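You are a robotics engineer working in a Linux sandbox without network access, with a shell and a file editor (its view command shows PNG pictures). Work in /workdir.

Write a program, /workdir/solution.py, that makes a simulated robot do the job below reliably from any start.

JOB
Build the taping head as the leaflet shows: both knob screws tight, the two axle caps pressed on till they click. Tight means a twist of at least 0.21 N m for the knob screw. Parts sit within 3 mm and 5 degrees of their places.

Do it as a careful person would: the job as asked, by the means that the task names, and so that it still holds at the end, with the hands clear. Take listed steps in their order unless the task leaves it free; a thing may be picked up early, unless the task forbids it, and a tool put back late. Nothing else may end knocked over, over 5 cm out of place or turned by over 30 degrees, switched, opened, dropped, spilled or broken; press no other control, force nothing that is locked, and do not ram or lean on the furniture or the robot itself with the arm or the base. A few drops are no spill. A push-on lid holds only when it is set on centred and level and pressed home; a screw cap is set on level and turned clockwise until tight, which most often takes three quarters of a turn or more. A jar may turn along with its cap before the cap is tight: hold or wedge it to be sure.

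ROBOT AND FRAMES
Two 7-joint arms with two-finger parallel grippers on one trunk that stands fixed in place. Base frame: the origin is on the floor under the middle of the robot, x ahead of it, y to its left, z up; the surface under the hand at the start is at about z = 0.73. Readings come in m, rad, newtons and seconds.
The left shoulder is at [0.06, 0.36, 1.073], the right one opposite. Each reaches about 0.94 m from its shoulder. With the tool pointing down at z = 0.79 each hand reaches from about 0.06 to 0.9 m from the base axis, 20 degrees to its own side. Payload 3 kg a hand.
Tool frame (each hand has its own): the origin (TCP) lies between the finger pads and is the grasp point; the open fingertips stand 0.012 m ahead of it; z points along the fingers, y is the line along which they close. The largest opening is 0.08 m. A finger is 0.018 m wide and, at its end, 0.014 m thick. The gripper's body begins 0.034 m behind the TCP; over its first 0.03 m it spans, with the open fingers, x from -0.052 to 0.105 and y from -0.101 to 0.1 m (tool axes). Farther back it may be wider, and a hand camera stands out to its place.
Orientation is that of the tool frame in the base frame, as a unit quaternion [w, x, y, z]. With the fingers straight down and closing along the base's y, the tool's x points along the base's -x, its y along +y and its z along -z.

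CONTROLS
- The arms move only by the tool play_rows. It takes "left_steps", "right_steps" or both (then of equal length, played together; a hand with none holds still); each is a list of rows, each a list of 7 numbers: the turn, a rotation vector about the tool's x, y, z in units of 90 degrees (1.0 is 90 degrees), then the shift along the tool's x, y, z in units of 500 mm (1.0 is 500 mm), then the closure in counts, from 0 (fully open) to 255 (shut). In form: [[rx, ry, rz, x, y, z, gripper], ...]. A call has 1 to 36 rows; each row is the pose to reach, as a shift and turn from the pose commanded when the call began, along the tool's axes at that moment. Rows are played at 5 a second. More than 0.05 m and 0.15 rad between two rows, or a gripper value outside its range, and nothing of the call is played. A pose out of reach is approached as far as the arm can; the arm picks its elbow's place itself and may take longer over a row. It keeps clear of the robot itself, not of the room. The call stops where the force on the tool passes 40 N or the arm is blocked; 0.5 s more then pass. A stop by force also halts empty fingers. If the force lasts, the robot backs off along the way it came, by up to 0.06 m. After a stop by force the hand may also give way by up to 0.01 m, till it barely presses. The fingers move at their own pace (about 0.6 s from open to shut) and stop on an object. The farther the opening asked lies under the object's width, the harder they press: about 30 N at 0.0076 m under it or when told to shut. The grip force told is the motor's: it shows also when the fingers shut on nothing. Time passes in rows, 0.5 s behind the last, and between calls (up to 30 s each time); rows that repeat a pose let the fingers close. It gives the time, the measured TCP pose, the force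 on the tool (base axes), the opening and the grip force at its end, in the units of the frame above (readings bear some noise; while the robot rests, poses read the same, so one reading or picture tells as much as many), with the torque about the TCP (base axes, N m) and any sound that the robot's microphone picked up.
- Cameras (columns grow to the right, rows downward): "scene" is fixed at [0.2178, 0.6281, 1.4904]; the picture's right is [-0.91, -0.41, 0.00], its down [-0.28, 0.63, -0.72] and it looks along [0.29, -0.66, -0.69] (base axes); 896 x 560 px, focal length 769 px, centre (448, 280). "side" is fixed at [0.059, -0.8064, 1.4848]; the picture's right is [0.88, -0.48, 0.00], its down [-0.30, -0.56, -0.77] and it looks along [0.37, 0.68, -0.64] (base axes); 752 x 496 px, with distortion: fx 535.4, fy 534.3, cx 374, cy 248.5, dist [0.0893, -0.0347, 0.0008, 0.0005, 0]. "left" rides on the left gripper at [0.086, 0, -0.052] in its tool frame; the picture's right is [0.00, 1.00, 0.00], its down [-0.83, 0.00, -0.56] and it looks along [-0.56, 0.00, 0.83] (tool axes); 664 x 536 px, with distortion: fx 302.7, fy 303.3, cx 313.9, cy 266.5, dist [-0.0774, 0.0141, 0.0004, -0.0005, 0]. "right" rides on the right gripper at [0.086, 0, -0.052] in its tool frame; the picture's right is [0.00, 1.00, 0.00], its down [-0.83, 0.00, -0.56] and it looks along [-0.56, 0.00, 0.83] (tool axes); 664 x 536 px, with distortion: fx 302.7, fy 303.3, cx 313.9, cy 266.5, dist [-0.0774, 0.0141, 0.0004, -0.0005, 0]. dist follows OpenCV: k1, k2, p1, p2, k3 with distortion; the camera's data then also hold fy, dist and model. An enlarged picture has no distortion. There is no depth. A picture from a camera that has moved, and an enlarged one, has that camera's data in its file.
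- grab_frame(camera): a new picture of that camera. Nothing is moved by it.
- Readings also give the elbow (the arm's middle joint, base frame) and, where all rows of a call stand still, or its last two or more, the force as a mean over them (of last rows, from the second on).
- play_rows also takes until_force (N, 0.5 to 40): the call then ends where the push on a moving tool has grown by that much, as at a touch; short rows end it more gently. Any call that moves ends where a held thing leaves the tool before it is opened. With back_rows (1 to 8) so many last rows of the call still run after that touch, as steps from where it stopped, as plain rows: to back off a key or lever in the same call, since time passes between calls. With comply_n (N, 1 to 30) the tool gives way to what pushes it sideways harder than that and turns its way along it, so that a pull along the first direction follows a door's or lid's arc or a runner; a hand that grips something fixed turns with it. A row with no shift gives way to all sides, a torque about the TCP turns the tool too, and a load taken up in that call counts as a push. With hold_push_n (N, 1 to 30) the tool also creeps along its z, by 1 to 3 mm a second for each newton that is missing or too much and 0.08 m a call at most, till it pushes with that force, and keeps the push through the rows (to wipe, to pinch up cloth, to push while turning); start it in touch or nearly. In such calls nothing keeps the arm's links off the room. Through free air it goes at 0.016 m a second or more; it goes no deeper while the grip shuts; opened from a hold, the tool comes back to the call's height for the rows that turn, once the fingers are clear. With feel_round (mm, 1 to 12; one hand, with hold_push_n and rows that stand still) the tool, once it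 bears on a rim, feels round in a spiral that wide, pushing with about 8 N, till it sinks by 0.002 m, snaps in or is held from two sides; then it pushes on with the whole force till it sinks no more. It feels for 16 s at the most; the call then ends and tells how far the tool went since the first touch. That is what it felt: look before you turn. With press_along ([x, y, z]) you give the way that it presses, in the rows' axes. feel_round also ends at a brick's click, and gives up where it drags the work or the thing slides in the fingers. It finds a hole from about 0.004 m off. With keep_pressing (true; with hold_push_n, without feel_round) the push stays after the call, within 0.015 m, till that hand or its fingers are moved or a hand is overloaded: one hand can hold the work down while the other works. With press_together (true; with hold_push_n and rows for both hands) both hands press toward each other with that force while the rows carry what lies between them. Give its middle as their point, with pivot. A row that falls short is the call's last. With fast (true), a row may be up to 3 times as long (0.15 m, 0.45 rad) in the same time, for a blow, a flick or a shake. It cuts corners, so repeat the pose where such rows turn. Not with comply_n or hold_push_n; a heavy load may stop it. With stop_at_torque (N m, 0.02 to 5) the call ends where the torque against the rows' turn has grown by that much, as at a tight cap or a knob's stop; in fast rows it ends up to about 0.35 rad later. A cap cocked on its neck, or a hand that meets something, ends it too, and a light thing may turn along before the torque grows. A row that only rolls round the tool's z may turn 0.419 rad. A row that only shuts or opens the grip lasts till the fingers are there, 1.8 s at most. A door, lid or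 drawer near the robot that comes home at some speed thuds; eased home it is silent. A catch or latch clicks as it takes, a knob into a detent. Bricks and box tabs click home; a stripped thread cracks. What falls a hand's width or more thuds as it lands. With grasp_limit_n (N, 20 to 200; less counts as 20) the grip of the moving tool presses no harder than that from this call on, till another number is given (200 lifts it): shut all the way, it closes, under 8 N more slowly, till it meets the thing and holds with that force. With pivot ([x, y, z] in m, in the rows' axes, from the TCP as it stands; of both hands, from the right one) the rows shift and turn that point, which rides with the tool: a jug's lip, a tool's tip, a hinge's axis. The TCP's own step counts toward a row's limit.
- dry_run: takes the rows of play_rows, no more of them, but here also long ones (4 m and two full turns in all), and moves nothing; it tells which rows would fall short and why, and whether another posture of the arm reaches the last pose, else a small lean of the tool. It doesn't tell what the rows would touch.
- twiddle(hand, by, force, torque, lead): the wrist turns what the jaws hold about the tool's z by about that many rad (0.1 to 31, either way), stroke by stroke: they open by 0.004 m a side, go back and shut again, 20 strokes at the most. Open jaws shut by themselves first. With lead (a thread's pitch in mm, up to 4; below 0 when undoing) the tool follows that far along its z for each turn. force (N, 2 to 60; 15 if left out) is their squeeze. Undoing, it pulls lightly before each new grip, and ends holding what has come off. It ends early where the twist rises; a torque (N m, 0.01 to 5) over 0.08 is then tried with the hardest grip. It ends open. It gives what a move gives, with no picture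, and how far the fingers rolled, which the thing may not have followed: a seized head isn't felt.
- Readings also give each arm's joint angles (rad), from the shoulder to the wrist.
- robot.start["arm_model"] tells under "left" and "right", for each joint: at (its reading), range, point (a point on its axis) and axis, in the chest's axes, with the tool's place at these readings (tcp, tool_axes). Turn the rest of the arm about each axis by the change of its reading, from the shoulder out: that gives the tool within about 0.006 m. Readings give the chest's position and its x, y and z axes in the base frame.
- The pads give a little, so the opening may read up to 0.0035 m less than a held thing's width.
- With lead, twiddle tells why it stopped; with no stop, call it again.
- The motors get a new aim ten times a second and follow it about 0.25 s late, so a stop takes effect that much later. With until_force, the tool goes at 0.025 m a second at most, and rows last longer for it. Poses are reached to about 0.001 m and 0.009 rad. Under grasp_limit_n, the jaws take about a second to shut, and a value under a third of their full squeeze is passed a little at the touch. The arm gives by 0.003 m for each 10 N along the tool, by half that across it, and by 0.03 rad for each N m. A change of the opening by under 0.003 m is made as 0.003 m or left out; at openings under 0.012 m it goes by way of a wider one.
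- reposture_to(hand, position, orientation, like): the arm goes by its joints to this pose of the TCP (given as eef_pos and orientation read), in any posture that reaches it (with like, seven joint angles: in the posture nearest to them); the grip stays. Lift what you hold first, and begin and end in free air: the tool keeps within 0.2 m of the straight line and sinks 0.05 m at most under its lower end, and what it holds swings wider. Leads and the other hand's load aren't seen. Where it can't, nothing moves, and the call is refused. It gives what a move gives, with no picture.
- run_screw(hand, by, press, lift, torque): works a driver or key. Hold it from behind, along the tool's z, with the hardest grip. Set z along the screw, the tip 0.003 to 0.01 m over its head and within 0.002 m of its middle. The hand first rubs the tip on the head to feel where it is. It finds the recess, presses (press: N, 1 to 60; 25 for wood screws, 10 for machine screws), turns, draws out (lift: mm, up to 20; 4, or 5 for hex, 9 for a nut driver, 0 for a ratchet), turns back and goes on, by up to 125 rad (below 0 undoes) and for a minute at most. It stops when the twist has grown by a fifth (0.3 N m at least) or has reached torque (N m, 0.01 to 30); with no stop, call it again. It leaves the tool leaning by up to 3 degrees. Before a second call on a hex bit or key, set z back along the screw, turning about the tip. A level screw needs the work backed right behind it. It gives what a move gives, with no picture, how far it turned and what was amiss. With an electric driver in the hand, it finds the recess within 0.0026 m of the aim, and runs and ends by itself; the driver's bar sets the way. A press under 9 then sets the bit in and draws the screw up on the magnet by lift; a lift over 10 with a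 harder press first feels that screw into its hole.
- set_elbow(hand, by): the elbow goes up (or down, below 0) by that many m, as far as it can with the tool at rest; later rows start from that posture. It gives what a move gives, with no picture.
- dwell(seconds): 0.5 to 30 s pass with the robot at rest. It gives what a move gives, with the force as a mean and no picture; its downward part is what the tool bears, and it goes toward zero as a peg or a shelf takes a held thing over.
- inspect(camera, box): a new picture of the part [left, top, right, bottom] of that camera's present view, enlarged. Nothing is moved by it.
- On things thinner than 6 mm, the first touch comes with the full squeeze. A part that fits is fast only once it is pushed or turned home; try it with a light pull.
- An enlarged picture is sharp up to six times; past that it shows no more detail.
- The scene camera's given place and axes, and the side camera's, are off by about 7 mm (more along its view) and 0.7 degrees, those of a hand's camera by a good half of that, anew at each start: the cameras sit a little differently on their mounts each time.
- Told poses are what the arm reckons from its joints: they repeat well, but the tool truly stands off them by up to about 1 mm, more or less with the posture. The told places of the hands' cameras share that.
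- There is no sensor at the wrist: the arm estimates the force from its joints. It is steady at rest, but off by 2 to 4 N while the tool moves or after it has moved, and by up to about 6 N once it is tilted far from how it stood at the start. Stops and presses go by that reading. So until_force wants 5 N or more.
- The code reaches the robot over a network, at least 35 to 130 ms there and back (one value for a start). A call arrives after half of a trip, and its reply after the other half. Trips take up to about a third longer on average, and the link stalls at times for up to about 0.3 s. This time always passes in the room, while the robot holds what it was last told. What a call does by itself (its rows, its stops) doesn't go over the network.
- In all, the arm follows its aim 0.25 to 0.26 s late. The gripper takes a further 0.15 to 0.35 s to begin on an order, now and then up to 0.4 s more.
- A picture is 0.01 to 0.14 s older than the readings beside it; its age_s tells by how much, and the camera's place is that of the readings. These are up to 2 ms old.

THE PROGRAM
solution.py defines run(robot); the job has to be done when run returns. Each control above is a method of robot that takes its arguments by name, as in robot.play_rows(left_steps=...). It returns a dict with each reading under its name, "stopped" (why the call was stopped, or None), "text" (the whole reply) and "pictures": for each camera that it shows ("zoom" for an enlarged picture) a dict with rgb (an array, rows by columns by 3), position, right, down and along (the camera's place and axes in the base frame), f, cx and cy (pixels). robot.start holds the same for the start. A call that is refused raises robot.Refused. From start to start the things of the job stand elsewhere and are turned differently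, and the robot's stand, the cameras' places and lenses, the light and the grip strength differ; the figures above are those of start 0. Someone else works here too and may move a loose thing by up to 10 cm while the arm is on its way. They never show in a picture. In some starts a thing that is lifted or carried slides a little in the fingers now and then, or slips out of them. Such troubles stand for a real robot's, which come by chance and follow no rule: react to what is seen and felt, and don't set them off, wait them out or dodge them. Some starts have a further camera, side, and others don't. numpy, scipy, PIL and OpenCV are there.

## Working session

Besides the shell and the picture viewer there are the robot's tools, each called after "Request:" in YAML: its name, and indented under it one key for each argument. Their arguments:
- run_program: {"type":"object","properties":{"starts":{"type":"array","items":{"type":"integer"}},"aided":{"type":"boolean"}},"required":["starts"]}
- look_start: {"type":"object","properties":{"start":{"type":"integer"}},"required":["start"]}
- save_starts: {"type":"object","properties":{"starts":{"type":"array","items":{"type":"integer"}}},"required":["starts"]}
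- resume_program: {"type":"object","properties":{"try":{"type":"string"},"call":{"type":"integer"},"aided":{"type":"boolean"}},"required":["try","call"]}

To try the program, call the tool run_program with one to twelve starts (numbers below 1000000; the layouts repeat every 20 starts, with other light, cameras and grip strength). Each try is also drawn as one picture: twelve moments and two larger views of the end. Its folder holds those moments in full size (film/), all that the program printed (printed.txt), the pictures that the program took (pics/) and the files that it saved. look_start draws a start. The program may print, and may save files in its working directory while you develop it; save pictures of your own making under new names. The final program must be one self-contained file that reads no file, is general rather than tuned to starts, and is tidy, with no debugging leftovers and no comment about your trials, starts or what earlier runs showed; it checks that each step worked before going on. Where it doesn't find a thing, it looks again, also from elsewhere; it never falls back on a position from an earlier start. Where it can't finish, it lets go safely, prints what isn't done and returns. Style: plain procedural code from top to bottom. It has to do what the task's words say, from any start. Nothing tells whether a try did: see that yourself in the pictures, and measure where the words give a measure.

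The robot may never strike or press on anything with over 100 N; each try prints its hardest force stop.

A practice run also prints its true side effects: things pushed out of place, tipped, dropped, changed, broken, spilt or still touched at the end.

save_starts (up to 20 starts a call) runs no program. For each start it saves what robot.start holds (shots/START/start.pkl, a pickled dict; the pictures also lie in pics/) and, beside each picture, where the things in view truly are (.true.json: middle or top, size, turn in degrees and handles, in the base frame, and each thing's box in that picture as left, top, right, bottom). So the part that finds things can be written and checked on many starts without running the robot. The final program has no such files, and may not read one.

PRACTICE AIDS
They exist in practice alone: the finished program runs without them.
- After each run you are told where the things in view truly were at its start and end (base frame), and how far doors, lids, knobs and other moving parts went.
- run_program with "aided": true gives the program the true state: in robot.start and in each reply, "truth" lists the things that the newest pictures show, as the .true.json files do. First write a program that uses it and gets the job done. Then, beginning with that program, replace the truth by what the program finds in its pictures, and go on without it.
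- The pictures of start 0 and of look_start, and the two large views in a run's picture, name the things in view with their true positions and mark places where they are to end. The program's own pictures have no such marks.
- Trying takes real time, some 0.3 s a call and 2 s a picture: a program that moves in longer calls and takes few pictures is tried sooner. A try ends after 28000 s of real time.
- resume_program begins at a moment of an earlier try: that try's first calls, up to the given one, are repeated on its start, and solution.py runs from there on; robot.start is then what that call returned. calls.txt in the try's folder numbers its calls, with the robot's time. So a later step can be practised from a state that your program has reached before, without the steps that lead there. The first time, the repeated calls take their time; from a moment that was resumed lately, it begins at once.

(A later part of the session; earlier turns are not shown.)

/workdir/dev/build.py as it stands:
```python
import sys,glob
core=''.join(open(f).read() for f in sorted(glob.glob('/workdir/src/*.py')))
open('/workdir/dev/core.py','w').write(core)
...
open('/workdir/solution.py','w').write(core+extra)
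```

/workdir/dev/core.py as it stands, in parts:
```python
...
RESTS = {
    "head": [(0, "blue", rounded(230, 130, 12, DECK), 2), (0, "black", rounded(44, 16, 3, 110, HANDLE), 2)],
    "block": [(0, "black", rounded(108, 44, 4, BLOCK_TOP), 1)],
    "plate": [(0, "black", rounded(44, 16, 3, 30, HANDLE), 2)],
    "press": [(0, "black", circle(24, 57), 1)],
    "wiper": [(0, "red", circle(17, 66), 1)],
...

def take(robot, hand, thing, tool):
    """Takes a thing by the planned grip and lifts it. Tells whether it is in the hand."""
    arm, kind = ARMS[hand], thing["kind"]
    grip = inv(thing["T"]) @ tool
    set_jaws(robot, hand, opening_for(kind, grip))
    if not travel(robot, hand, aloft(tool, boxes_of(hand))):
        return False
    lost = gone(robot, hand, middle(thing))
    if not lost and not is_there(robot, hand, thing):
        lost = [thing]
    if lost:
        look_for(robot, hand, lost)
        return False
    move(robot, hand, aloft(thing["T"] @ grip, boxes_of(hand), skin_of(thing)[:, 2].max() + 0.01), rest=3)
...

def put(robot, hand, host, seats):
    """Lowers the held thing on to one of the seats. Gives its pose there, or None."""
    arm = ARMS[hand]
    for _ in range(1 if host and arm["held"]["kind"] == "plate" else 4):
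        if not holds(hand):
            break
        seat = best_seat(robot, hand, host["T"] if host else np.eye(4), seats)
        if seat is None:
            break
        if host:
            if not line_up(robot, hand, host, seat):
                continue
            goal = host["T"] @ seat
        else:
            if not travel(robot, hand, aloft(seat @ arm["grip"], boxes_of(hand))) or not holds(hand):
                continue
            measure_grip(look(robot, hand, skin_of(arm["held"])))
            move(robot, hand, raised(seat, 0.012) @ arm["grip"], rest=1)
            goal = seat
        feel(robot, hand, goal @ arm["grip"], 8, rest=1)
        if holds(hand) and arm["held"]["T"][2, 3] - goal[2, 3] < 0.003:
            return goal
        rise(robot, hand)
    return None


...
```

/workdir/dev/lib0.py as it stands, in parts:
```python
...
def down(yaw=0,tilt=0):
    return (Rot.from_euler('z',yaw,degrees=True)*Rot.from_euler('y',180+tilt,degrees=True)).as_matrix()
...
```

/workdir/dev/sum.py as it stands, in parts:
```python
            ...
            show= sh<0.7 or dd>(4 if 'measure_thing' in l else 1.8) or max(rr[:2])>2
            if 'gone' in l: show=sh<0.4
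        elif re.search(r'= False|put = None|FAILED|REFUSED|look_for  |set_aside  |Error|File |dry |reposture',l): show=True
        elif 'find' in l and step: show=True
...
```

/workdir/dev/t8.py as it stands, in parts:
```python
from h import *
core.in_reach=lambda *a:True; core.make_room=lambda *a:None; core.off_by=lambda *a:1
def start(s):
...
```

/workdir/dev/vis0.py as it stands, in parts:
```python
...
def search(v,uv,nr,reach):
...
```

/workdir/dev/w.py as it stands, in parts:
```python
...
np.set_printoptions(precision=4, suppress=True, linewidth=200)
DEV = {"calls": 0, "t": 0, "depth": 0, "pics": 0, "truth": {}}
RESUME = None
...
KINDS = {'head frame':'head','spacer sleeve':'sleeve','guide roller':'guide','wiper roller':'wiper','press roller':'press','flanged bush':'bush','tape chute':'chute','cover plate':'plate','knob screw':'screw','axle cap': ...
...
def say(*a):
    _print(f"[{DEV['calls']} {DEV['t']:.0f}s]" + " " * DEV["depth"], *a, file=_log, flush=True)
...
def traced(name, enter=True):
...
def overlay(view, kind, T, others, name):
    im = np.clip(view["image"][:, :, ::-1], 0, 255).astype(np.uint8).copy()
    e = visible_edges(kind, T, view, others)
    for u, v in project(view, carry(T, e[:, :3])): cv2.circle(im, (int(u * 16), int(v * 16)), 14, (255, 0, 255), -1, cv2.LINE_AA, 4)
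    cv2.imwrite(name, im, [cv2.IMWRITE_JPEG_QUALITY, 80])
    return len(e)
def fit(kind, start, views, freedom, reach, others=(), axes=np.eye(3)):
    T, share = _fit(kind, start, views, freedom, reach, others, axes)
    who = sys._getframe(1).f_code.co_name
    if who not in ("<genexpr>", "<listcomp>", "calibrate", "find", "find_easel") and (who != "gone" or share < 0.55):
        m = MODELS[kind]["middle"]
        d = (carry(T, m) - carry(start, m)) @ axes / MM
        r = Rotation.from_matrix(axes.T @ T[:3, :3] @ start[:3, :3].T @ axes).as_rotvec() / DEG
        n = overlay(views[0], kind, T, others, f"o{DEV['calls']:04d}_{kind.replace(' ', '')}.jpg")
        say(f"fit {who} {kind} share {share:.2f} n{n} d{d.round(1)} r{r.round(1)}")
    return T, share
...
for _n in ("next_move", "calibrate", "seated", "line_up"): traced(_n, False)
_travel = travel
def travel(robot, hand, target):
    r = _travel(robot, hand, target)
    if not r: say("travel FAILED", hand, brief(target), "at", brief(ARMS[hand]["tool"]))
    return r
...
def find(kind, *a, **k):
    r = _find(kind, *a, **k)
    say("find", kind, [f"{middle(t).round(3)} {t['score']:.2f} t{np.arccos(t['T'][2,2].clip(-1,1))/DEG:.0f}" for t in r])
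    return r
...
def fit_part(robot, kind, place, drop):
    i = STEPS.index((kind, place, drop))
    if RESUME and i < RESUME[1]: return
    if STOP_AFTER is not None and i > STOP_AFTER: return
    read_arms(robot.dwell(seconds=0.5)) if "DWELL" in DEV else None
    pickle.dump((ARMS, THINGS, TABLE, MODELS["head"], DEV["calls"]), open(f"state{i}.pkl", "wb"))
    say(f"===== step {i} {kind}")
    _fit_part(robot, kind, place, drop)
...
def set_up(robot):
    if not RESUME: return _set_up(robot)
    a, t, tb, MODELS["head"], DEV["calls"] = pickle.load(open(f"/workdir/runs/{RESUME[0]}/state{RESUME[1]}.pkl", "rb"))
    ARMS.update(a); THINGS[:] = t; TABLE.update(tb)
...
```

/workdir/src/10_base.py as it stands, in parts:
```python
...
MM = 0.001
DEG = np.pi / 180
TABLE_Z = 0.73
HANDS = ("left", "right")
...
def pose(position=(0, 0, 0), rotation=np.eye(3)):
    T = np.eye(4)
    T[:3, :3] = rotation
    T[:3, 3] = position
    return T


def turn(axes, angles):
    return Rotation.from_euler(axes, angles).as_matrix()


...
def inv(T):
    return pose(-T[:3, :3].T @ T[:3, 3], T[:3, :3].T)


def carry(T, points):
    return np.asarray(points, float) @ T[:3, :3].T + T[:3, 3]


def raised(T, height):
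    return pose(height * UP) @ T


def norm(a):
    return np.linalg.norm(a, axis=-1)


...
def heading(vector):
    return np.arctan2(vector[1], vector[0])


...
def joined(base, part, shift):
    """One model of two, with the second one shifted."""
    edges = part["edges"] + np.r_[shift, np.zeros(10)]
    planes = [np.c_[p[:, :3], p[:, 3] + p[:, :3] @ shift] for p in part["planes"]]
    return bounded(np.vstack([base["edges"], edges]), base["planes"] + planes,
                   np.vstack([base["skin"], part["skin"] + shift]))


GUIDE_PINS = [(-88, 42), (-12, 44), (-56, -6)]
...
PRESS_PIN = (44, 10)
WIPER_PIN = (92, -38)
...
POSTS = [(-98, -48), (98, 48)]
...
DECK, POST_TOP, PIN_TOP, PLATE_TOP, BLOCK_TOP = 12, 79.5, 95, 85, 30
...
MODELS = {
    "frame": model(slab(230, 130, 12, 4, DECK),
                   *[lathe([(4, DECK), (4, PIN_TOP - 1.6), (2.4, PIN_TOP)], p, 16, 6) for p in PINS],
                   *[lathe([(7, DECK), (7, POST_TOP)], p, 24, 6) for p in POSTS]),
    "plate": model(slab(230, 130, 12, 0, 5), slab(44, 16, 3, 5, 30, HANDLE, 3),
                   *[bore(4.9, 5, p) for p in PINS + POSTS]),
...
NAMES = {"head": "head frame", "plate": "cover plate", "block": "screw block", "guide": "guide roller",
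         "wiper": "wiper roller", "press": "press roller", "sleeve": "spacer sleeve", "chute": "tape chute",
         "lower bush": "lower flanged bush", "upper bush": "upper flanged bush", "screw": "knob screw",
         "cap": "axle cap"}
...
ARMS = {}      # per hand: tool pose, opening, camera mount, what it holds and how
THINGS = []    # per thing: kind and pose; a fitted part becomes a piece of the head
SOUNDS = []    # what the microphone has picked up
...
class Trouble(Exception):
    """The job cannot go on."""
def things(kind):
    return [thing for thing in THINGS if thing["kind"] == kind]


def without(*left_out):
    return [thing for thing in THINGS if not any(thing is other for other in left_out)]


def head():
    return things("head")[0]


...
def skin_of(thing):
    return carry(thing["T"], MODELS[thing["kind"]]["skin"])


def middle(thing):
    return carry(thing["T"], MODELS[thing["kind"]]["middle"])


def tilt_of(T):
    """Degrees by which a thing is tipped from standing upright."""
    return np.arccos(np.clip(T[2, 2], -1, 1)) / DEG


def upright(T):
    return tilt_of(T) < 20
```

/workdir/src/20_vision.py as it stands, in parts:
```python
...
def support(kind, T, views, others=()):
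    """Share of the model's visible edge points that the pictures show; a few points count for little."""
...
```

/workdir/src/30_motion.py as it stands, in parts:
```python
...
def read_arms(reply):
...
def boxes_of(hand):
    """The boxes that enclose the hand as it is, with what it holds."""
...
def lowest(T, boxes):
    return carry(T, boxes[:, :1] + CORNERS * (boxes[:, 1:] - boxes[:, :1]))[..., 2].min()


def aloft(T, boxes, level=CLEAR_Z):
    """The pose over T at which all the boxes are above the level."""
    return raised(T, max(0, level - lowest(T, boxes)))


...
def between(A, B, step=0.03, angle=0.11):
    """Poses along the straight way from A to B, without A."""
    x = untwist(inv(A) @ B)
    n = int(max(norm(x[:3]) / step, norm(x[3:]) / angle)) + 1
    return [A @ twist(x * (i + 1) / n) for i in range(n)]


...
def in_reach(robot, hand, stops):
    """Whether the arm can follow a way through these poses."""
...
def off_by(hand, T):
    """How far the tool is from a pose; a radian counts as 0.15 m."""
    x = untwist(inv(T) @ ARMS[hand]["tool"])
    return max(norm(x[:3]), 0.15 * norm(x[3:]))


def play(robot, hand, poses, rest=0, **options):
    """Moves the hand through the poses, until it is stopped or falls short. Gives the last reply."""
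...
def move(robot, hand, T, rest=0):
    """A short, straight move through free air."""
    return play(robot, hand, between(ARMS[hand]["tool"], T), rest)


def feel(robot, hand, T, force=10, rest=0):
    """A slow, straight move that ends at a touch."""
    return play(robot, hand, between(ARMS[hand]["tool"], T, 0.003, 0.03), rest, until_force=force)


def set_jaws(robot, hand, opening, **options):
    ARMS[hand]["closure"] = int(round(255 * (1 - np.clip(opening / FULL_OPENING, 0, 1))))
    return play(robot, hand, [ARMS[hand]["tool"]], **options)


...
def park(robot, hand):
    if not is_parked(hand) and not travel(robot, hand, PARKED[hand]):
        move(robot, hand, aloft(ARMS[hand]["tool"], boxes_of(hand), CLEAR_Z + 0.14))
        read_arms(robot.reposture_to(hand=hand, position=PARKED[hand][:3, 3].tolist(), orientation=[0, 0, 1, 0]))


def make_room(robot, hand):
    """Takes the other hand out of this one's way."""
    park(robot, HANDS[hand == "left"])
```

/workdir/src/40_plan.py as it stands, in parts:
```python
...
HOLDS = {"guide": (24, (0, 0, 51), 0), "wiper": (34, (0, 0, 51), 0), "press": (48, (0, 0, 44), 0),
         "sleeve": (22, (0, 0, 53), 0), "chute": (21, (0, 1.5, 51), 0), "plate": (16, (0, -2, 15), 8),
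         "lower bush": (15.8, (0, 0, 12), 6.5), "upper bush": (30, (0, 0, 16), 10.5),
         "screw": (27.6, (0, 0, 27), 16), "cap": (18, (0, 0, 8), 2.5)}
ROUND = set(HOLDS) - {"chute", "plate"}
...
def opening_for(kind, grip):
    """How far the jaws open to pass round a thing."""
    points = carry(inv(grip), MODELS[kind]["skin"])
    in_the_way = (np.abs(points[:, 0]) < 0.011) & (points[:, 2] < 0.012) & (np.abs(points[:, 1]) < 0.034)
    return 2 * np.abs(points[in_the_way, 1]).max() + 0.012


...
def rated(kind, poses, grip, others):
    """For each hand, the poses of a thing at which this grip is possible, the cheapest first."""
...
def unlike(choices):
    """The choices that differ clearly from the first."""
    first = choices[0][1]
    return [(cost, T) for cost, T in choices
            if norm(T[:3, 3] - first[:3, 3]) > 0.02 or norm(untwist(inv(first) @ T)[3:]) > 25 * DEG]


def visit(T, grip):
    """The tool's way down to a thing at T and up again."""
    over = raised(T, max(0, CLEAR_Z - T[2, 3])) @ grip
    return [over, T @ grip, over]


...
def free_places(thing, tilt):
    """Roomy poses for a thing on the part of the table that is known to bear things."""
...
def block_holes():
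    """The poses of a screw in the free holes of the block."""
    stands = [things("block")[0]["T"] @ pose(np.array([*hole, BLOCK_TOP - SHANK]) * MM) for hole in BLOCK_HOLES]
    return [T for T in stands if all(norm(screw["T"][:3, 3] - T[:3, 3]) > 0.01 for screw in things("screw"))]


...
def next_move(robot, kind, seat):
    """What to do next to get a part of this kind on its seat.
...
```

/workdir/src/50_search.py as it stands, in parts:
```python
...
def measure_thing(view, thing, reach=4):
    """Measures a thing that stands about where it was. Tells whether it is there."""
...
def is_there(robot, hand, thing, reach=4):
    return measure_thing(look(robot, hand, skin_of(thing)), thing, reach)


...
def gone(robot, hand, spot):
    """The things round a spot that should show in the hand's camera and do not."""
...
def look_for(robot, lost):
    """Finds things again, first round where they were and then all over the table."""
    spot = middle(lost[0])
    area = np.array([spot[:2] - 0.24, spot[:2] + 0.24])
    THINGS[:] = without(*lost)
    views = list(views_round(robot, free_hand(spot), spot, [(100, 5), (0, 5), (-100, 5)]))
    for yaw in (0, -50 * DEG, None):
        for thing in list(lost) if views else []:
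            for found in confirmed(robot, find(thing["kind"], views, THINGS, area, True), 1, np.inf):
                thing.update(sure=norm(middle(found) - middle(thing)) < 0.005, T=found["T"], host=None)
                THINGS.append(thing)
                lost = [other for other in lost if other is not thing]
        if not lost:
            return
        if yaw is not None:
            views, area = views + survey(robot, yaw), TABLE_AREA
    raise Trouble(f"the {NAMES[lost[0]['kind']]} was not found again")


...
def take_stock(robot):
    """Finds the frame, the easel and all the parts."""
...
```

```bash
cd /workdir && cat > src/60_handle.py <<'E'


# ---------------------------------------------------------------- handling

def rise(robot, hand):
    start = ARMS[hand]["tool"]
    play(robot, hand, between(start, aloft(start, boxes_of(hand)), 0.012), rest=3)


def let_go(robot, hand):
    """Opens the jaws and lifts the hand clear."""
    arm = ARMS[hand]
    opening = arm["opening"]
    if arm["held"]:
        opening = max(opening, opening_for(arm["held"]["kind"], arm["grip"]))
    arm["held"] = None
    set_jaws(robot, hand, opening)
    rise(robot, hand)


def holds(hand):
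    """Whether the jaws are as far apart as the held thing is wide."""
    arm = ARMS[hand]
    return bool(arm["held"]) and arm["opening"] > HOLDS[arm["held"]["kind"]][0] * MM - 0.006


def grasp(robot, hand, thing, grip):
    """Lowers the open jaws round a thing and shuts them. Tells whether they hold it."""
    arm = ARMS[hand]
    move(robot, hand, aloft(thing["T"] @ grip, boxes_of(hand), skin_of(thing)[:, 2].max() + 0.006), rest=1)
    feel(robot, hand, thing["T"] @ grip, rest=1)
    if off_by(hand, thing["T"] @ grip) > 0.003:
        return False
    grip = inv(thing["T"]) @ arm["tool"]
    set_jaws(robot, hand, 0)
    centre = carry(inv(grip), np.array(HOLDS[thing["kind"]][1]) * MM)
    arm["held"], arm["grip"] = thing, grip @ pose([0, centre[1], 0])
    return holds(hand)


def take(robot, hand, thing, tool):
    """Takes a thing by the planned grip and lifts it. Tells whether it is in the hand."""
    grip = inv(thing["T"]) @ tool
    set_jaws(robot, hand, opening_for(thing["kind"], grip))
    if not travel(robot, hand, aloft(tool, boxes_of(hand))):
        return False
    lost = gone(robot, hand, middle(thing))
    if not lost and is_there(robot, hand, thing):
        move(robot, hand, aloft(thing["T"] @ grip, boxes_of(hand), skin_of(thing)[:, 2].max() + 0.01), rest=3)
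        if is_there(robot, hand, thing, 2) and grasp(robot, hand, thing, grip):
            rise(robot, hand)
            if holds(hand):
                return True
        let_go(robot, hand)
    look_for(robot, lost or [thing])
    return False


def best_seat(robot, hand, base, seats):
    """The seat, turned as suits the arm, at which the held thing can be put down."""
    arm = ARMS[hand]
    make_room(robot, hand)
    choices = rated(arm["held"]["kind"], [base @ seat for seat in seats], arm["grip"], without(arm["held"]))[hand]
    for _ in range(12):
        if not choices:
            break
        if in_reach(robot, hand, visit(choices[0][1], arm["grip"])):
            return inv(base) @ choices[0][1]
        choices = unlike(choices)
    return None


def sight(robot, hand, seat, grip):
    """Measures the head with the empty hand from where the plate, which hides it, is to be put on."""
    if travel(robot, hand, raised(head()["T"] @ seat @ grip, 0.07)) and is_there(robot, hand, head()):
        move(robot, hand, raised(head()["T"] @ seat @ grip, 0.05), rest=3)
        if is_there(robot, hand, head()):
            return True
    look_for(robot, [head()])
    return False


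def line_up(robot, hand, host, seat):
    """Brings the held thing to just over its seat, measuring both on the way. Gives the goal, or None."""
    arm, thing = ARMS[hand], ARMS[hand]["held"]
    goal = host["T"] @ seat if host else seat
    if not travel(robot, hand, aloft(goal @ arm["grip"], boxes_of(hand))):
        return None
    mouth = TABLE_Z + MM * {"head": PIN_TOP, "block": BLOCK_TOP, None: 6}[host and host["kind"]]
    for margin in (0.009, 0.004):
        if not holds(hand):
            return None
        measure_grip(robot, hand)
        if host and thing["kind"] != "plate":
            if not is_there(robot, hand, host):
                rise(robot, hand)
                look_for(robot, [host])
                return None
            goal = host["T"] @ seat
        lowest_point = carry(goal, MODELS[thing["kind"]]["skin"])[:, 2].min()
        move(robot, hand, goal @ pose((mouth + margin - lowest_point) * goal[2, :3]) @ arm["grip"], rest=3)
    return goal if holds(hand) else None


def put(robot, hand, host, places):
    """Lowers the held thing to one of the places, which lie on the host or the table. Gives its pose, or None."""
    arm, thing = ARMS[hand], ARMS[hand]["held"]
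    seats = [inv(host["T"]) @ place for place in places] if host else places
    for _ in range(3):
        seat = best_seat(robot, hand, host["T"] if host else np.eye(4), seats) if holds(hand) else None
        if seat is None:
            break
        goal = line_up(robot, hand, host, seat)
        if goal is None:
            continue
        for force in (8, 14):
            feel(robot, hand, goal @ arm["grip"], force, rest=1)
            if holds(hand) and thing["T"][2, 3] - goal[2, 3] < 0.003:
                return goal
            if not holds(hand) or thing["T"][2, 3] > TABLE_Z + (PIN_TOP - 12) * MM or host is not head():
                break
        if holds(hand):
            rise(robot, hand)
            if host and thing["kind"] == "plate":
                look_for(robot, [host])
    return None


def leave(robot, hand, place):
    """Lets the held thing go at its place, or after it has slipped out, and sees where it is."""
    thing = ARMS[hand]["held"]
    let_go(robot, hand)
    if place is not None:
        thing["T"] = place
    if place is None or not is_there(robot, hand, thing, 8):
        look_for(robot, [thing])


def set_aside(robot, hand):
    """Puts down what the hand holds, wherever there is room."""
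    thing, place = ARMS[hand]["held"], None
    tilt = 0 if upright(thing["T"]) else tilt_of(thing["T"])
    if thing["kind"] == "screw":
        place, tilt = put(robot, hand, things("block")[0], block_holes()), RESTS["screw"][0][0]
    if place is None and holds(hand):
        place = put(robot, hand, None, free_places(thing, tilt))
    if place is None and holds(hand):
        raise Trouble(f"no place was found to put the {NAMES[thing['kind']]} down")
    leave(robot, hand, place)
E
cat > src/70_job.py <<'E'


# ----------------------------------------------------------------- the job

# The leaflet's steps: the part, its seat on the frame, and how far over that the hand stops.
STEPS = [("lower bush", (*PRESS_PIN, 12.7), 42), ("press", (*PRESS_PIN, 17.7), 1),
         ("upper bush", (*PRESS_PIN, 61.7), 3), *[("guide", (*pin, 12.7), 1) for pin in GUIDE_PINS],
         ("wiper", (*WIPER_PIN, 12.7), 1), ("chute", (-2, -46, 12.3), 1),
         *[("sleeve", (*post, 12.5), 1) for post in POSTS], ("plate", (0, 0, 80.3), 0.5),
         *[("screw", (*post, 73.4), 4) for post in POSTS],
         *[("cap", (*pin, 86), 4) for pin in (PRESS_PIN, WIPER_PIN)]]
TORQUE, LEAST_TORQUE, PITCH = 0.34, 0.25, 1.25


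def tighten(robot, hand):
    """Turns the screw in until the twist has twice come up. Tells whether it did."""
    tight = 0
    for _ in range(5):
        why = read_arms(robot.twiddle(hand=hand, by=2 if tight else 31, torque=TORQUE, lead=PITCH))["stopped"] or ""
        slipped = re.search(r"about ([0-9.]+) N m", why)
        tight += "torque asked for" in why or bool(slipped) and float(slipped[1]) > LEAST_TORQUE
        if tight == 2:
            return True
    return False


def click_on(robot, hand):
    """Presses the cap down. Tells whether it was heard to snap on."""
    feel(robot, hand, raised(ARMS[hand]["tool"], -0.014), 28)
    return any("snap" in sound or "click" in sound for sound in SOUNDS)


FASTENERS = {"screw": tighten, "cap": click_on}


def gap_over(robot, hand, thing, seat):
    """How far over its seat the picture shows the part, or None if it is not there."""
    thing["T"] = head()["T"] @ seat
    view = look(robot, hand, np.vstack([skin_of(head()), skin_of(thing)]))
    measure_thing(view, head())
    place, best = head()["T"] @ seat, 0.6
    gap = None
    for height in np.arange(0, (PIN_TOP + 4) * MM - seat[2, 3], 0.004):
        T, share = fit(thing["kind"], raised(place, height), [view], (0.7, 0.7, 3, 0.5, 0.5, 1), 2.5, without(thing))
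        if share > best:
            best, gap = share + 0.05, T[2, 3] - place[2, 3]
        if best > 0.9:
            break
    return gap


def finish(robot, hand, thing, grip, seat, stop):
    """Fastens a part that has been lowered on to the head, lets go and checks it. Tells whether it is on."""
    kind = thing["kind"]
    seat = seat @ pose(rotation=turn("z", heading((inv(head()["T"]) @ thing["T"])[:, 0]) * (kind in ROUND)))
    fast = kind not in FASTENERS
    for attempt in range(3):
        if holds(hand) and kind in FASTENERS:
            fast = FASTENERS[kind](robot, hand) or (kind == "cap" and attempt > 0)
        let_go(robot, hand)
        gap = gap_over(robot, hand, thing, seat)
        if gap is None:
            return False
        if fast and gap < max(0.002, stop - 0.004):
            return True
        thing["T"] = head()["T"] @ raised(seat, gap)
        set_jaws(robot, hand, opening_for(kind, grip))
        if grasp(robot, hand, thing, grip) and kind not in FASTENERS:
            feel(robot, hand, head()["T"] @ raised(seat, stop) @ ARMS[hand]["grip"], 20)
    let_go(robot, hand)
    raise Trouble(f"the {NAMES[kind]} does not go home")


def fit_part(robot, kind, place, stop):
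    """One step of the leaflet."""
    seat = pose(np.array(place) * MM)
    for _ in range(10):
        thing, hand, tool, goals, host = next_move(robot, kind, raised(seat, stop * MM))
        grip = inv(thing["T"]) @ tool
        if kind == "plate" and host and not sight(robot, hand, seat, grip):
            continue
        goals = [inv(host["T"]) @ goal for goal in goals] if host and kind != "plate" else goals
        if not take(robot, hand, thing, tool):
            continue
        if host:
            goals = [host["T"] @ (raised(seat, stop * MM) if host is head() else goal) for goal in goals]
        SOUNDS.clear()
        place = put(robot, hand, host, goals)
        over_seat = host is head() and norm((inv(head()["T"] @ seat) @ thing["T"])[:2, 3]) < 0.01
        if place is None and holds(hand):
            set_aside(robot, hand)
        elif not over_seat:
            leave(robot, hand, place)
        elif finish(robot, hand, thing, grip, seat, stop * MM):
            MODELS["head"] = joined(MODELS["head"], MODELS[kind], seat[:3, 3])
            THINGS[:] = without(thing)
            for other in THINGS:
                other["sure"] = False
            return
        else:
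            look_for(robot, [thing])
    raise Trouble(f"the {NAMES[kind]} could not be fitted")


def withdraw(robot, hand):
    """Gets the hand empty and out of the way."""
    try:
        if holds(hand):
            set_aside(robot, hand)
        park(robot, hand)
    except (Trouble, robot.Refused) as trouble:
        print(f"The {hand} hand is not clear: {trouble}")


def run(robot):
    set_up(robot)
    done = 0
    try:
        take_stock(robot)
        for step in STEPS:
            fit_part(robot, *step)
            done += 1
    except (Trouble, robot.Refused) as trouble:
        print(f"Stopped: {trouble}.")
        print("Not fitted:", ", ".join(NAMES[kind] for kind, _, _ in STEPS[done:]))
    for hand in HANDS:
        withdraw(robot, hand)
E
python - <<'E'
# simpler: goals are always given relative to their host
p='/workdir/src/70_job.py'; s=open(p).read()
s=s.replace('''        grip = inv(thing["T"]) @ tool
        if kind == "plate"''','''        grip, seats = inv(thing["T"]) @ tool, relative(goals, host)
        if kind == "plate"''')
s=s.replace('''        goals = [inv(host["T"]) @ goal for goal in goals] if host and kind != "plate" else goals
''','')
s=s.replace('''        if host:
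            goals = [host["T"] @ (raised(seat, stop * MM) if host is head() else goal) for goal in goals]
''','')
s=s.replace("put(robot, hand, host, goals)","put(robot, hand, host, seats)")
s=s.replace("take(robot, hand, thing, tool)","take(robot, hand, thing, grip)")
open(p,'w').write(s)
p='/workdir/src/60_handle.py'; s=open(p).read()
s=s.replace('''def put(robot, hand, host, places):
    """Lowers the held thing to one of the places, which lie on the host or the table. Gives its pose, or None."""
    arm, thing = ARMS[hand], ARMS[hand]["held"]
    seats = [inv(host["T"]) @ place for place in places] if host else places
''','''def relative(places, host):
    return [inv(host["T"]) @ place for place in places] if host else places


def put(robot, hand, host, seats):
    """Lowers the held thing to one of the seats, on the host or else on the table. Gives its pose, or None."""
    arm, thing = ARMS[hand], ARMS[hand]["held"]
''')
s=s.replace('''        place, tilt = put(robot, hand, things("block")[0], block_holes()), RESTS["screw"][0][0]
''','''        block, tilt = things("block")[0], RESTS["screw"][0][0]
        place = put(robot, hand, block, relative(block_holes(), block))
''')
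s=s.replace('''def take(robot, hand, thing, tool):''','''def take(robot, hand, thing, grip):''').replace('''    grip = inv(thing["T"]) @ tool
    set_jaws(robot, hand, opening_for(thing["kind"], grip))
    if not travel(robot, hand, aloft(tool, boxes_of(hand))):''','''    set_jaws(robot, hand, opening_for(thing["kind"], grip))
    if not travel(robot, hand, aloft(thing["T"] @ grip, boxes_of(hand))):''')
open(p,'w').write(s)
p='/workdir/src/50_search.py'; s=open(p).read()
s=s.replace(', T=found["T"], host=None)',', T=found["T"])')
open(p,'w').write(s)

p='/workdir/dev/w.py'; s=open(p).read()
s=s.replace('''for _n in ("next_move", "calibrate", "seated", "line_up"): traced(_n, False)''','''for _n in ("next_move", "calibrate", "gap_over", "finish", "line_up", "grasp", "confirmed"): traced(_n, False)
DROPS = {}
_measure_grip = measure_grip
def measure_grip(robot, hand):
    arm = ARMS[hand]; thing = arm["held"]; before = thing["T"]; m = MODELS[thing["kind"]]["middle"]
    _measure_grip(robot, hand)
    axes = arm["tool"][:3, :3]
    d = (carry(thing["T"], m) - carry(before, m)) @ axes / MM
    r = Rotation.from_matrix(axes.T @ thing["T"][:3, :3] @ before[:3, :3].T @ axes).as_rotvec() / DEG
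    near = [t for t in DEV["truth"] if norm(np.array(t["centre"]) - middle(thing)) < 0.03 and KINDS[t["name"]] in thing["kind"]]
    tr = f"TRUE d{((np.array(near[0]['centre']) - middle(thing)) @ axes / MM).round(1)} tilt {near[0]['tilt']} vs {tilt_of(thing['T']):.1f}" if near else ""
    share = support(thing["kind"], thing["T"], [DEV["view"]])
    n = overlay(DEV["view"], thing["kind"], thing["T"], (), f"o{DEV['calls']:04d}_{thing['kind'].replace(' ', '')}.jpg")
    say(f"fit grip {thing['kind']} share {share:.2f} n{n} d{d.round(1)} r{r.round(1)}", tr)
_look = look
def look(*a, **k):
    DEV["view"] = _look(*a, **k); return DEV["view"]
_take = take
def take(robot, hand, thing, grip):
    r = _take(robot, hand, thing, grip)
    drop = DROPS.pop(DEV.get("step"), None) if r else None
    if drop:
        arm = ARMS[hand]; tilt, height = drop
        T = arm["tool"] @ pose(rotation=turn("y", tilt * DEG))
        move(robot, hand, aloft(T, boxes_of(hand)))
        T = raised(T, TABLE_Z + height - lowest(T, boxes_of(hand)))
        feel(robot, hand, T)
        say("FORCED DROP", thing["kind"]); set_jaws(robot, hand, arm["opening"] + 0.02); let_go(robot, hand); look_for(robot, [thing]); return False
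    return r''')
s=s.replace('''if who not in ("<genexpr>", "<listcomp>", "calibrate",''','''if who not in ("<genexpr>", "<listcomp>", "measure_grip", "calibrate",''')
s=s.replace('''    say(f"===== step {i} {kind}")''','''    say(f"===== step {i} {kind}"); DEV["step"] = i''')
s=s.replace('''    say("find", kind, [f"{middle(t).round(3)} {t['score']:.2f} t{np.arccos(t['T'][2,2].clip(-1,1))/DEG:.0f}" for t in r])''','''    say("find", kind, [f"{middle(t).round(3)} {t['share']:.2f}/{t['score']:.2f} t{tilt_of(t['T']):.0f}" for t in r[:5]])
    if DEV.get("step") is not None: say("   truly", [(t["centre"], t["tilt"]) for t in DEV["truth"] if KINDS[t["name"]] in kind])''')
s=s.replace('''"truth": {}}''','''"truth": []}''')
s=s.replace('''    read_arms(robot.dwell(seconds=0.5)) if "DWELL" in DEV else None\n''','')
open(p,'w').write(s)
E
sed -i "s/if 'gone' in l: show=sh<0.4/if 'gone' in l: show=sh<0.35/; s/= False|put = None/= False|put = None|gap_over = None|FORCED/" dev/sum.py
cd /workdir; python dev/build.py w.py && cd dev && sed -i 's/core.off_by=lambda \*a:1/core.is_parked=lambda *a:0/' t8.py && python t8.py 22,39 && cd .. && python dev/build.py w.py 'DROPS={0:(45,0.05),1:(50,0.03),2:(40,0.03),3:(40,0.02),6:(40,0.02),7:(0,0.08),8:(40,0.02),11:(0,0.08),13:(50,0.06)}; MAX_CALLS=1300'
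```

```text
22 chute l 1.8+1.0 t0/0; screw r 0.9+0.0 t0/0->[0.46  0.144]; screw r 1.5+4.3 t20/20 skew40->[0.306 0.148] 9s
39 chute l 0.4+0.2 t10/10->[0.54 0.18]; screw r 2.2+3.7 t15/50; CAP!! 8s
```

```bash
cd /workdir; ls; ls src dev; wc -l src/*; cat dev/build.py; cat dev/w.py
```

```text
dev
pics
runs
shots
solution.py
src
start0
dev:
a.png
a.txt
b.png
b.txt
build.py
c.png
cal6.pkl
cal6b.pkl
cal_21.pkl
cal_22.pkl
cal_23.pkl
cal_24.pkl
cal_25.pkl
cal_26.pkl
cal_27.pkl
cal_28.pkl
cal_29.pkl
cal_30.pkl
cal_31.pkl
cal_32.pkl
cal_33.pkl
cal_34.pkl
cal_35.pkl
cal_36.pkl
cal_37.pkl
cal_38.pkl
cal_39.pkl
cal_40.pkl
camchk.py
core.py
e1.py
e2.py
e3.py
e4.py
e5.py
g1.py
g2.py
g3.py
g4.py
g5.py
g6.py
h.py
leaf.png
leaf_s.png
lib0.py
m0.png
m1.png
m12.png
m16.png
m4.png
m8.png
mont.py
ov.py
reach.py
show.py
show2.py
src_v0
stitch.py
sum.py
t1.py
t10.py
t11.py
t2.py
t3.py
t4.py
t5.py
t6.py
t7.py
t8.py
t9.py
tab.py
tab.txt
things_21.pkl
things_22.pkl
things_23.pkl
things_24.pkl
things_25.pkl
things_26.pkl
things_27.pkl
things_28.pkl
things_29.pkl
things_30.pkl
things_31.pkl
things_32.pkl
things_33.pkl
things_34.pkl
things_35.pkl
things_36.pkl
things_37.pkl
things_38.pkl
things_39.pkl
things_40.pkl
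truth.py
v.png
v2.png
vis0.py
w.py

src:
10_base.py
20_vision.py
25_find.py
30_motion.py
40_plan.py
50_search.py
60_handle.py
70_job.py
  283 src/10_base.py
  186 src/20_vision.py
  196 src/25_find.py
  205 src/30_motion.py
  218 src/40_plan.py
  161 src/50_search.py
  152 src/60_handle.py
  124 src/70_job.py
 1525 total
import sys,glob
core=''.join(open(f).read() for f in sorted(glob.glob('/workdir/src/*.py')))
open('/workdir/dev/core.py','w').write(core)
extra=''.join('\n'+(open('/workdir/dev/'+f).read() if f.endswith('.py') else f+'\n') for f in sys.argv[1:])
open('/workdir/solution.py','w').write(core+extra)

# ---- development wrapper
import pickle, time, sys, functools, traceback, os
np.set_printoptions(precision=4, suppress=True, linewidth=200)
DEV = {"calls": 0, "t": 0, "depth": 0, "pics": 0, "truth": []}
RESUME = None
STOP_AFTER = None
MAX_CALLS = 900
KINDS = {'head frame':'head','spacer sleeve':'sleeve','guide roller':'guide','wiper roller':'wiper','press roller':'press','flanged bush':'bush','tape chute':'chute','cover plate':'plate','knob screw':'screw','axle cap':'cap'}
_print = print
_log = open("log.txt", "w")
def say(*a):
    _print(f"[{DEV['calls']} {DEV['t']:.0f}s]" + " " * DEV["depth"], *a, file=_log, flush=True)
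class Proxy:
    def __init__(self, robot):
        self.r, self.start, self.Refused = robot, robot.start, robot.Refused
    def __getattr__(self, name):
        def call(**k):
            DEV["calls"] += 1
            if DEV["calls"] > MAX_CALLS: raise RuntimeError("too many calls")
            try: reply = getattr(self.r, name)(**k)
            except self.r.Refused as e:
                say("REFUSED", name, str(e)[:300]); raise
            DEV["t"] = reply.get("time", DEV["t"])
            if name in ("inspect", "grab_frame"): DEV["pic"] = list(reply["pictures"].values())[0]
            if reply.get("truth"): DEV["truth"] = reply["truth"]
            lines = [l for l in reply["text"].split("\n") if l and not l.startswith(("left_", "right_", "chest", "time", "left joints", "right joints"))]
            h = k.get("hand") or ("left" if "left_steps" in k else "right")
            if name == "dry_run":
                if "every row is in reach" not in reply["text"]: say("dry", h, reply["text"][:160].replace("\n", " "))
            elif name not in ("inspect", "grab_frame") and (name != "play_rows" or reply["stopped"] or len(k) > 1 or "ound" in reply["text"] or "hear" in reply["text"]):
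                say(name, {a: b for a, b in k.items() if not a.endswith("steps")}, "|", " / ".join(lines)[:600], "| F", reply[h + "_wrist_force"], "M", reply[h + "_moment"], "gap", reply[h + "_finger_gap"], "z", reply[h + "_eef_pos"][2])
            return reply
        return call
def brief(a):
    if isinstance(a, dict) and "kind" in a: return f"{a['kind']}@{middle(a).round(3)}"
    if isinstance(a, np.ndarray) and a.shape == (4, 4): return f"{a[:3,3].round(4)}y{heading(a[:2,1])/DEG-90:.0f}t{lean(a)/DEG:.1f}"
    if isinstance(a, (list, tuple)): return "(" + ", ".join(brief(x) for x in a[:5]) + ")"
    if isinstance(a, dict): return "{}"
    if isinstance(a, Proxy): return ""
    return str(a)
def traced(name, enter=True):
    f = globals()[name]
    def g(*a, **k):
        if enter: say(">", name, *[brief(x) for x in a])
        DEV["depth"] += 1; t0 = time.process_time()
        try: r = f(*a, **k)
        finally: DEV["depth"] -= 1
        say("<", name, "=", brief(r), f"cpu{time.process_time()-t0:.1f}")
        return r
    globals()[name] = g
_fit = fit
def overlay(view, kind, T, others, name):
    im = np.clip(view["image"][:, :, ::-1], 0, 255).astype(np.uint8).copy()
    e = visible_edges(kind, T, view, others)
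    for u, v in project(view, carry(T, e[:, :3])): cv2.circle(im, (int(u * 16), int(v * 16)), 14, (255, 0, 255), -1, cv2.LINE_AA, 4)
    cv2.imwrite(name, im, [cv2.IMWRITE_JPEG_QUALITY, 80])
    return len(e)
def fit(kind, start, views, freedom, reach, others=(), axes=np.eye(3)):
    T, share = _fit(kind, start, views, freedom, reach, others, axes)
    who = sys._getframe(1).f_code.co_name
    if who not in ("<genexpr>", "<listcomp>", "measure_grip", "calibrate", "find", "find_easel") and (who != "gone" or share < 0.55):
        m = MODELS[kind]["middle"]
        d = (carry(T, m) - carry(start, m)) @ axes / MM
        r = Rotation.from_matrix(axes.T @ T[:3, :3] @ start[:3, :3].T @ axes).as_rotvec() / DEG
        n = overlay(views[0], kind, T, others, f"o{DEV['calls']:04d}_{kind.replace(' ', '')}.jpg")
        say(f"fit {who} {kind} share {share:.2f} n{n} d{d.round(1)} r{r.round(1)}")
    return T, share
for _n in ("take", "put", "look_for", "set_aside", "leave", "take_stock", "tighten", "click_on"): traced(_n)
for _n in ("next_move", "calibrate", "gap_over", "finish", "line_up", "grasp", "confirmed"): traced(_n, False)
DROPS = {}
_measure_grip = measure_grip
def measure_grip(robot, hand):
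    arm = ARMS[hand]; thing = arm["held"]; before = thing["T"]; m = MODELS[thing["kind"]]["middle"]
    _measure_grip(robot, hand)
    axes = arm["tool"][:3, :3]
    d = (carry(thing["T"], m) - carry(before, m)) @ axes / MM
    r = Rotation.from_matrix(axes.T @ thing["T"][:3, :3] @ before[:3, :3].T @ axes).as_rotvec() / DEG
    near = [t for t in DEV["truth"] if norm(np.array(t["centre"]) - middle(thing)) < 0.03 and KINDS[t["name"]] in thing["kind"]]
    tr = f"TRUE d{((np.array(near[0]['centre']) - middle(thing)) @ axes / MM).round(1)} tilt {near[0]['tilt']} vs {tilt_of(thing['T']):.1f}" if near else ""
    share = support(thing["kind"], thing["T"], [DEV["view"]])
    n = overlay(DEV["view"], thing["kind"], thing["T"], (), f"o{DEV['calls']:04d}_{thing['kind'].replace(' ', '')}.jpg")
    say(f"fit grip {thing['kind']} share {share:.2f} n{n} d{d.round(1)} r{r.round(1)}", tr)
_look = look
def look(*a, **k):
    DEV["view"] = _look(*a, **k); return DEV["view"]
_take = take
def take(robot, hand, thing, grip):
    r = _take(robot, hand, thing, grip)
    drop = DROPS.pop(DEV.get("step"), None) if r else None
    if drop:
        arm = ARMS[hand]; tilt, height = drop
        T = arm["tool"] @ pose(rotation=turn("y", tilt * DEG))
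        move(robot, hand, aloft(T, boxes_of(hand)))
        T = raised(T, TABLE_Z + height - lowest(T, boxes_of(hand)))
        feel(robot, hand, T)
        say("FORCED DROP", thing["kind"]); set_jaws(robot, hand, arm["opening"] + 0.02); let_go(robot, hand); look_for(robot, [thing]); return False
    return r
_travel = travel
def travel(robot, hand, target):
    r = _travel(robot, hand, target)
    if not r: say("travel FAILED", hand, brief(target), "at", brief(ARMS[hand]["tool"]))
    return r
_find = find
def find(kind, *a, **k):
    r = _find(kind, *a, **k)
    say("find", kind, [f"{middle(t).round(3)} {t['share']:.2f}/{t['score']:.2f} t{tilt_of(t['T']):.0f}" for t in r[:5]])
    if DEV.get("step") is not None: say("   truly", [(t["centre"], t["tilt"]) for t in DEV["truth"] if KINDS[t["name"]] in kind])
    return r
_fit_part = fit_part
def fit_part(robot, kind, place, drop):
    i = STEPS.index((kind, place, drop))
    if RESUME and i < RESUME[1]: return
    if STOP_AFTER is not None and i > STOP_AFTER: return
    pickle.dump((ARMS, THINGS, TABLE, MODELS["head"], DEV["calls"]), open(f"state{i}.pkl", "wb"))
    say(f"===== step {i} {kind}"); DEV["step"] = i
    _fit_part(robot, kind, place, drop)
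_run, _set_up, _take_stock = run, set_up, take_stock
def set_up(robot):
    if not RESUME: return _set_up(robot)
    a, t, tb, MODELS["head"], DEV["calls"] = pickle.load(open(f"/workdir/runs/{RESUME[0]}/state{RESUME[1]}.pkl", "rb"))
    ARMS.update(a); THINGS[:] = t; TABLE.update(tb)
def take_stock(robot):
    if not RESUME: _take_stock(robot)
def run(robot):
    try: _run(Proxy(robot))
    except Exception:
        say(traceback.format_exc()); _print(traceback.format_exc()[-700:])
    say("end")
```

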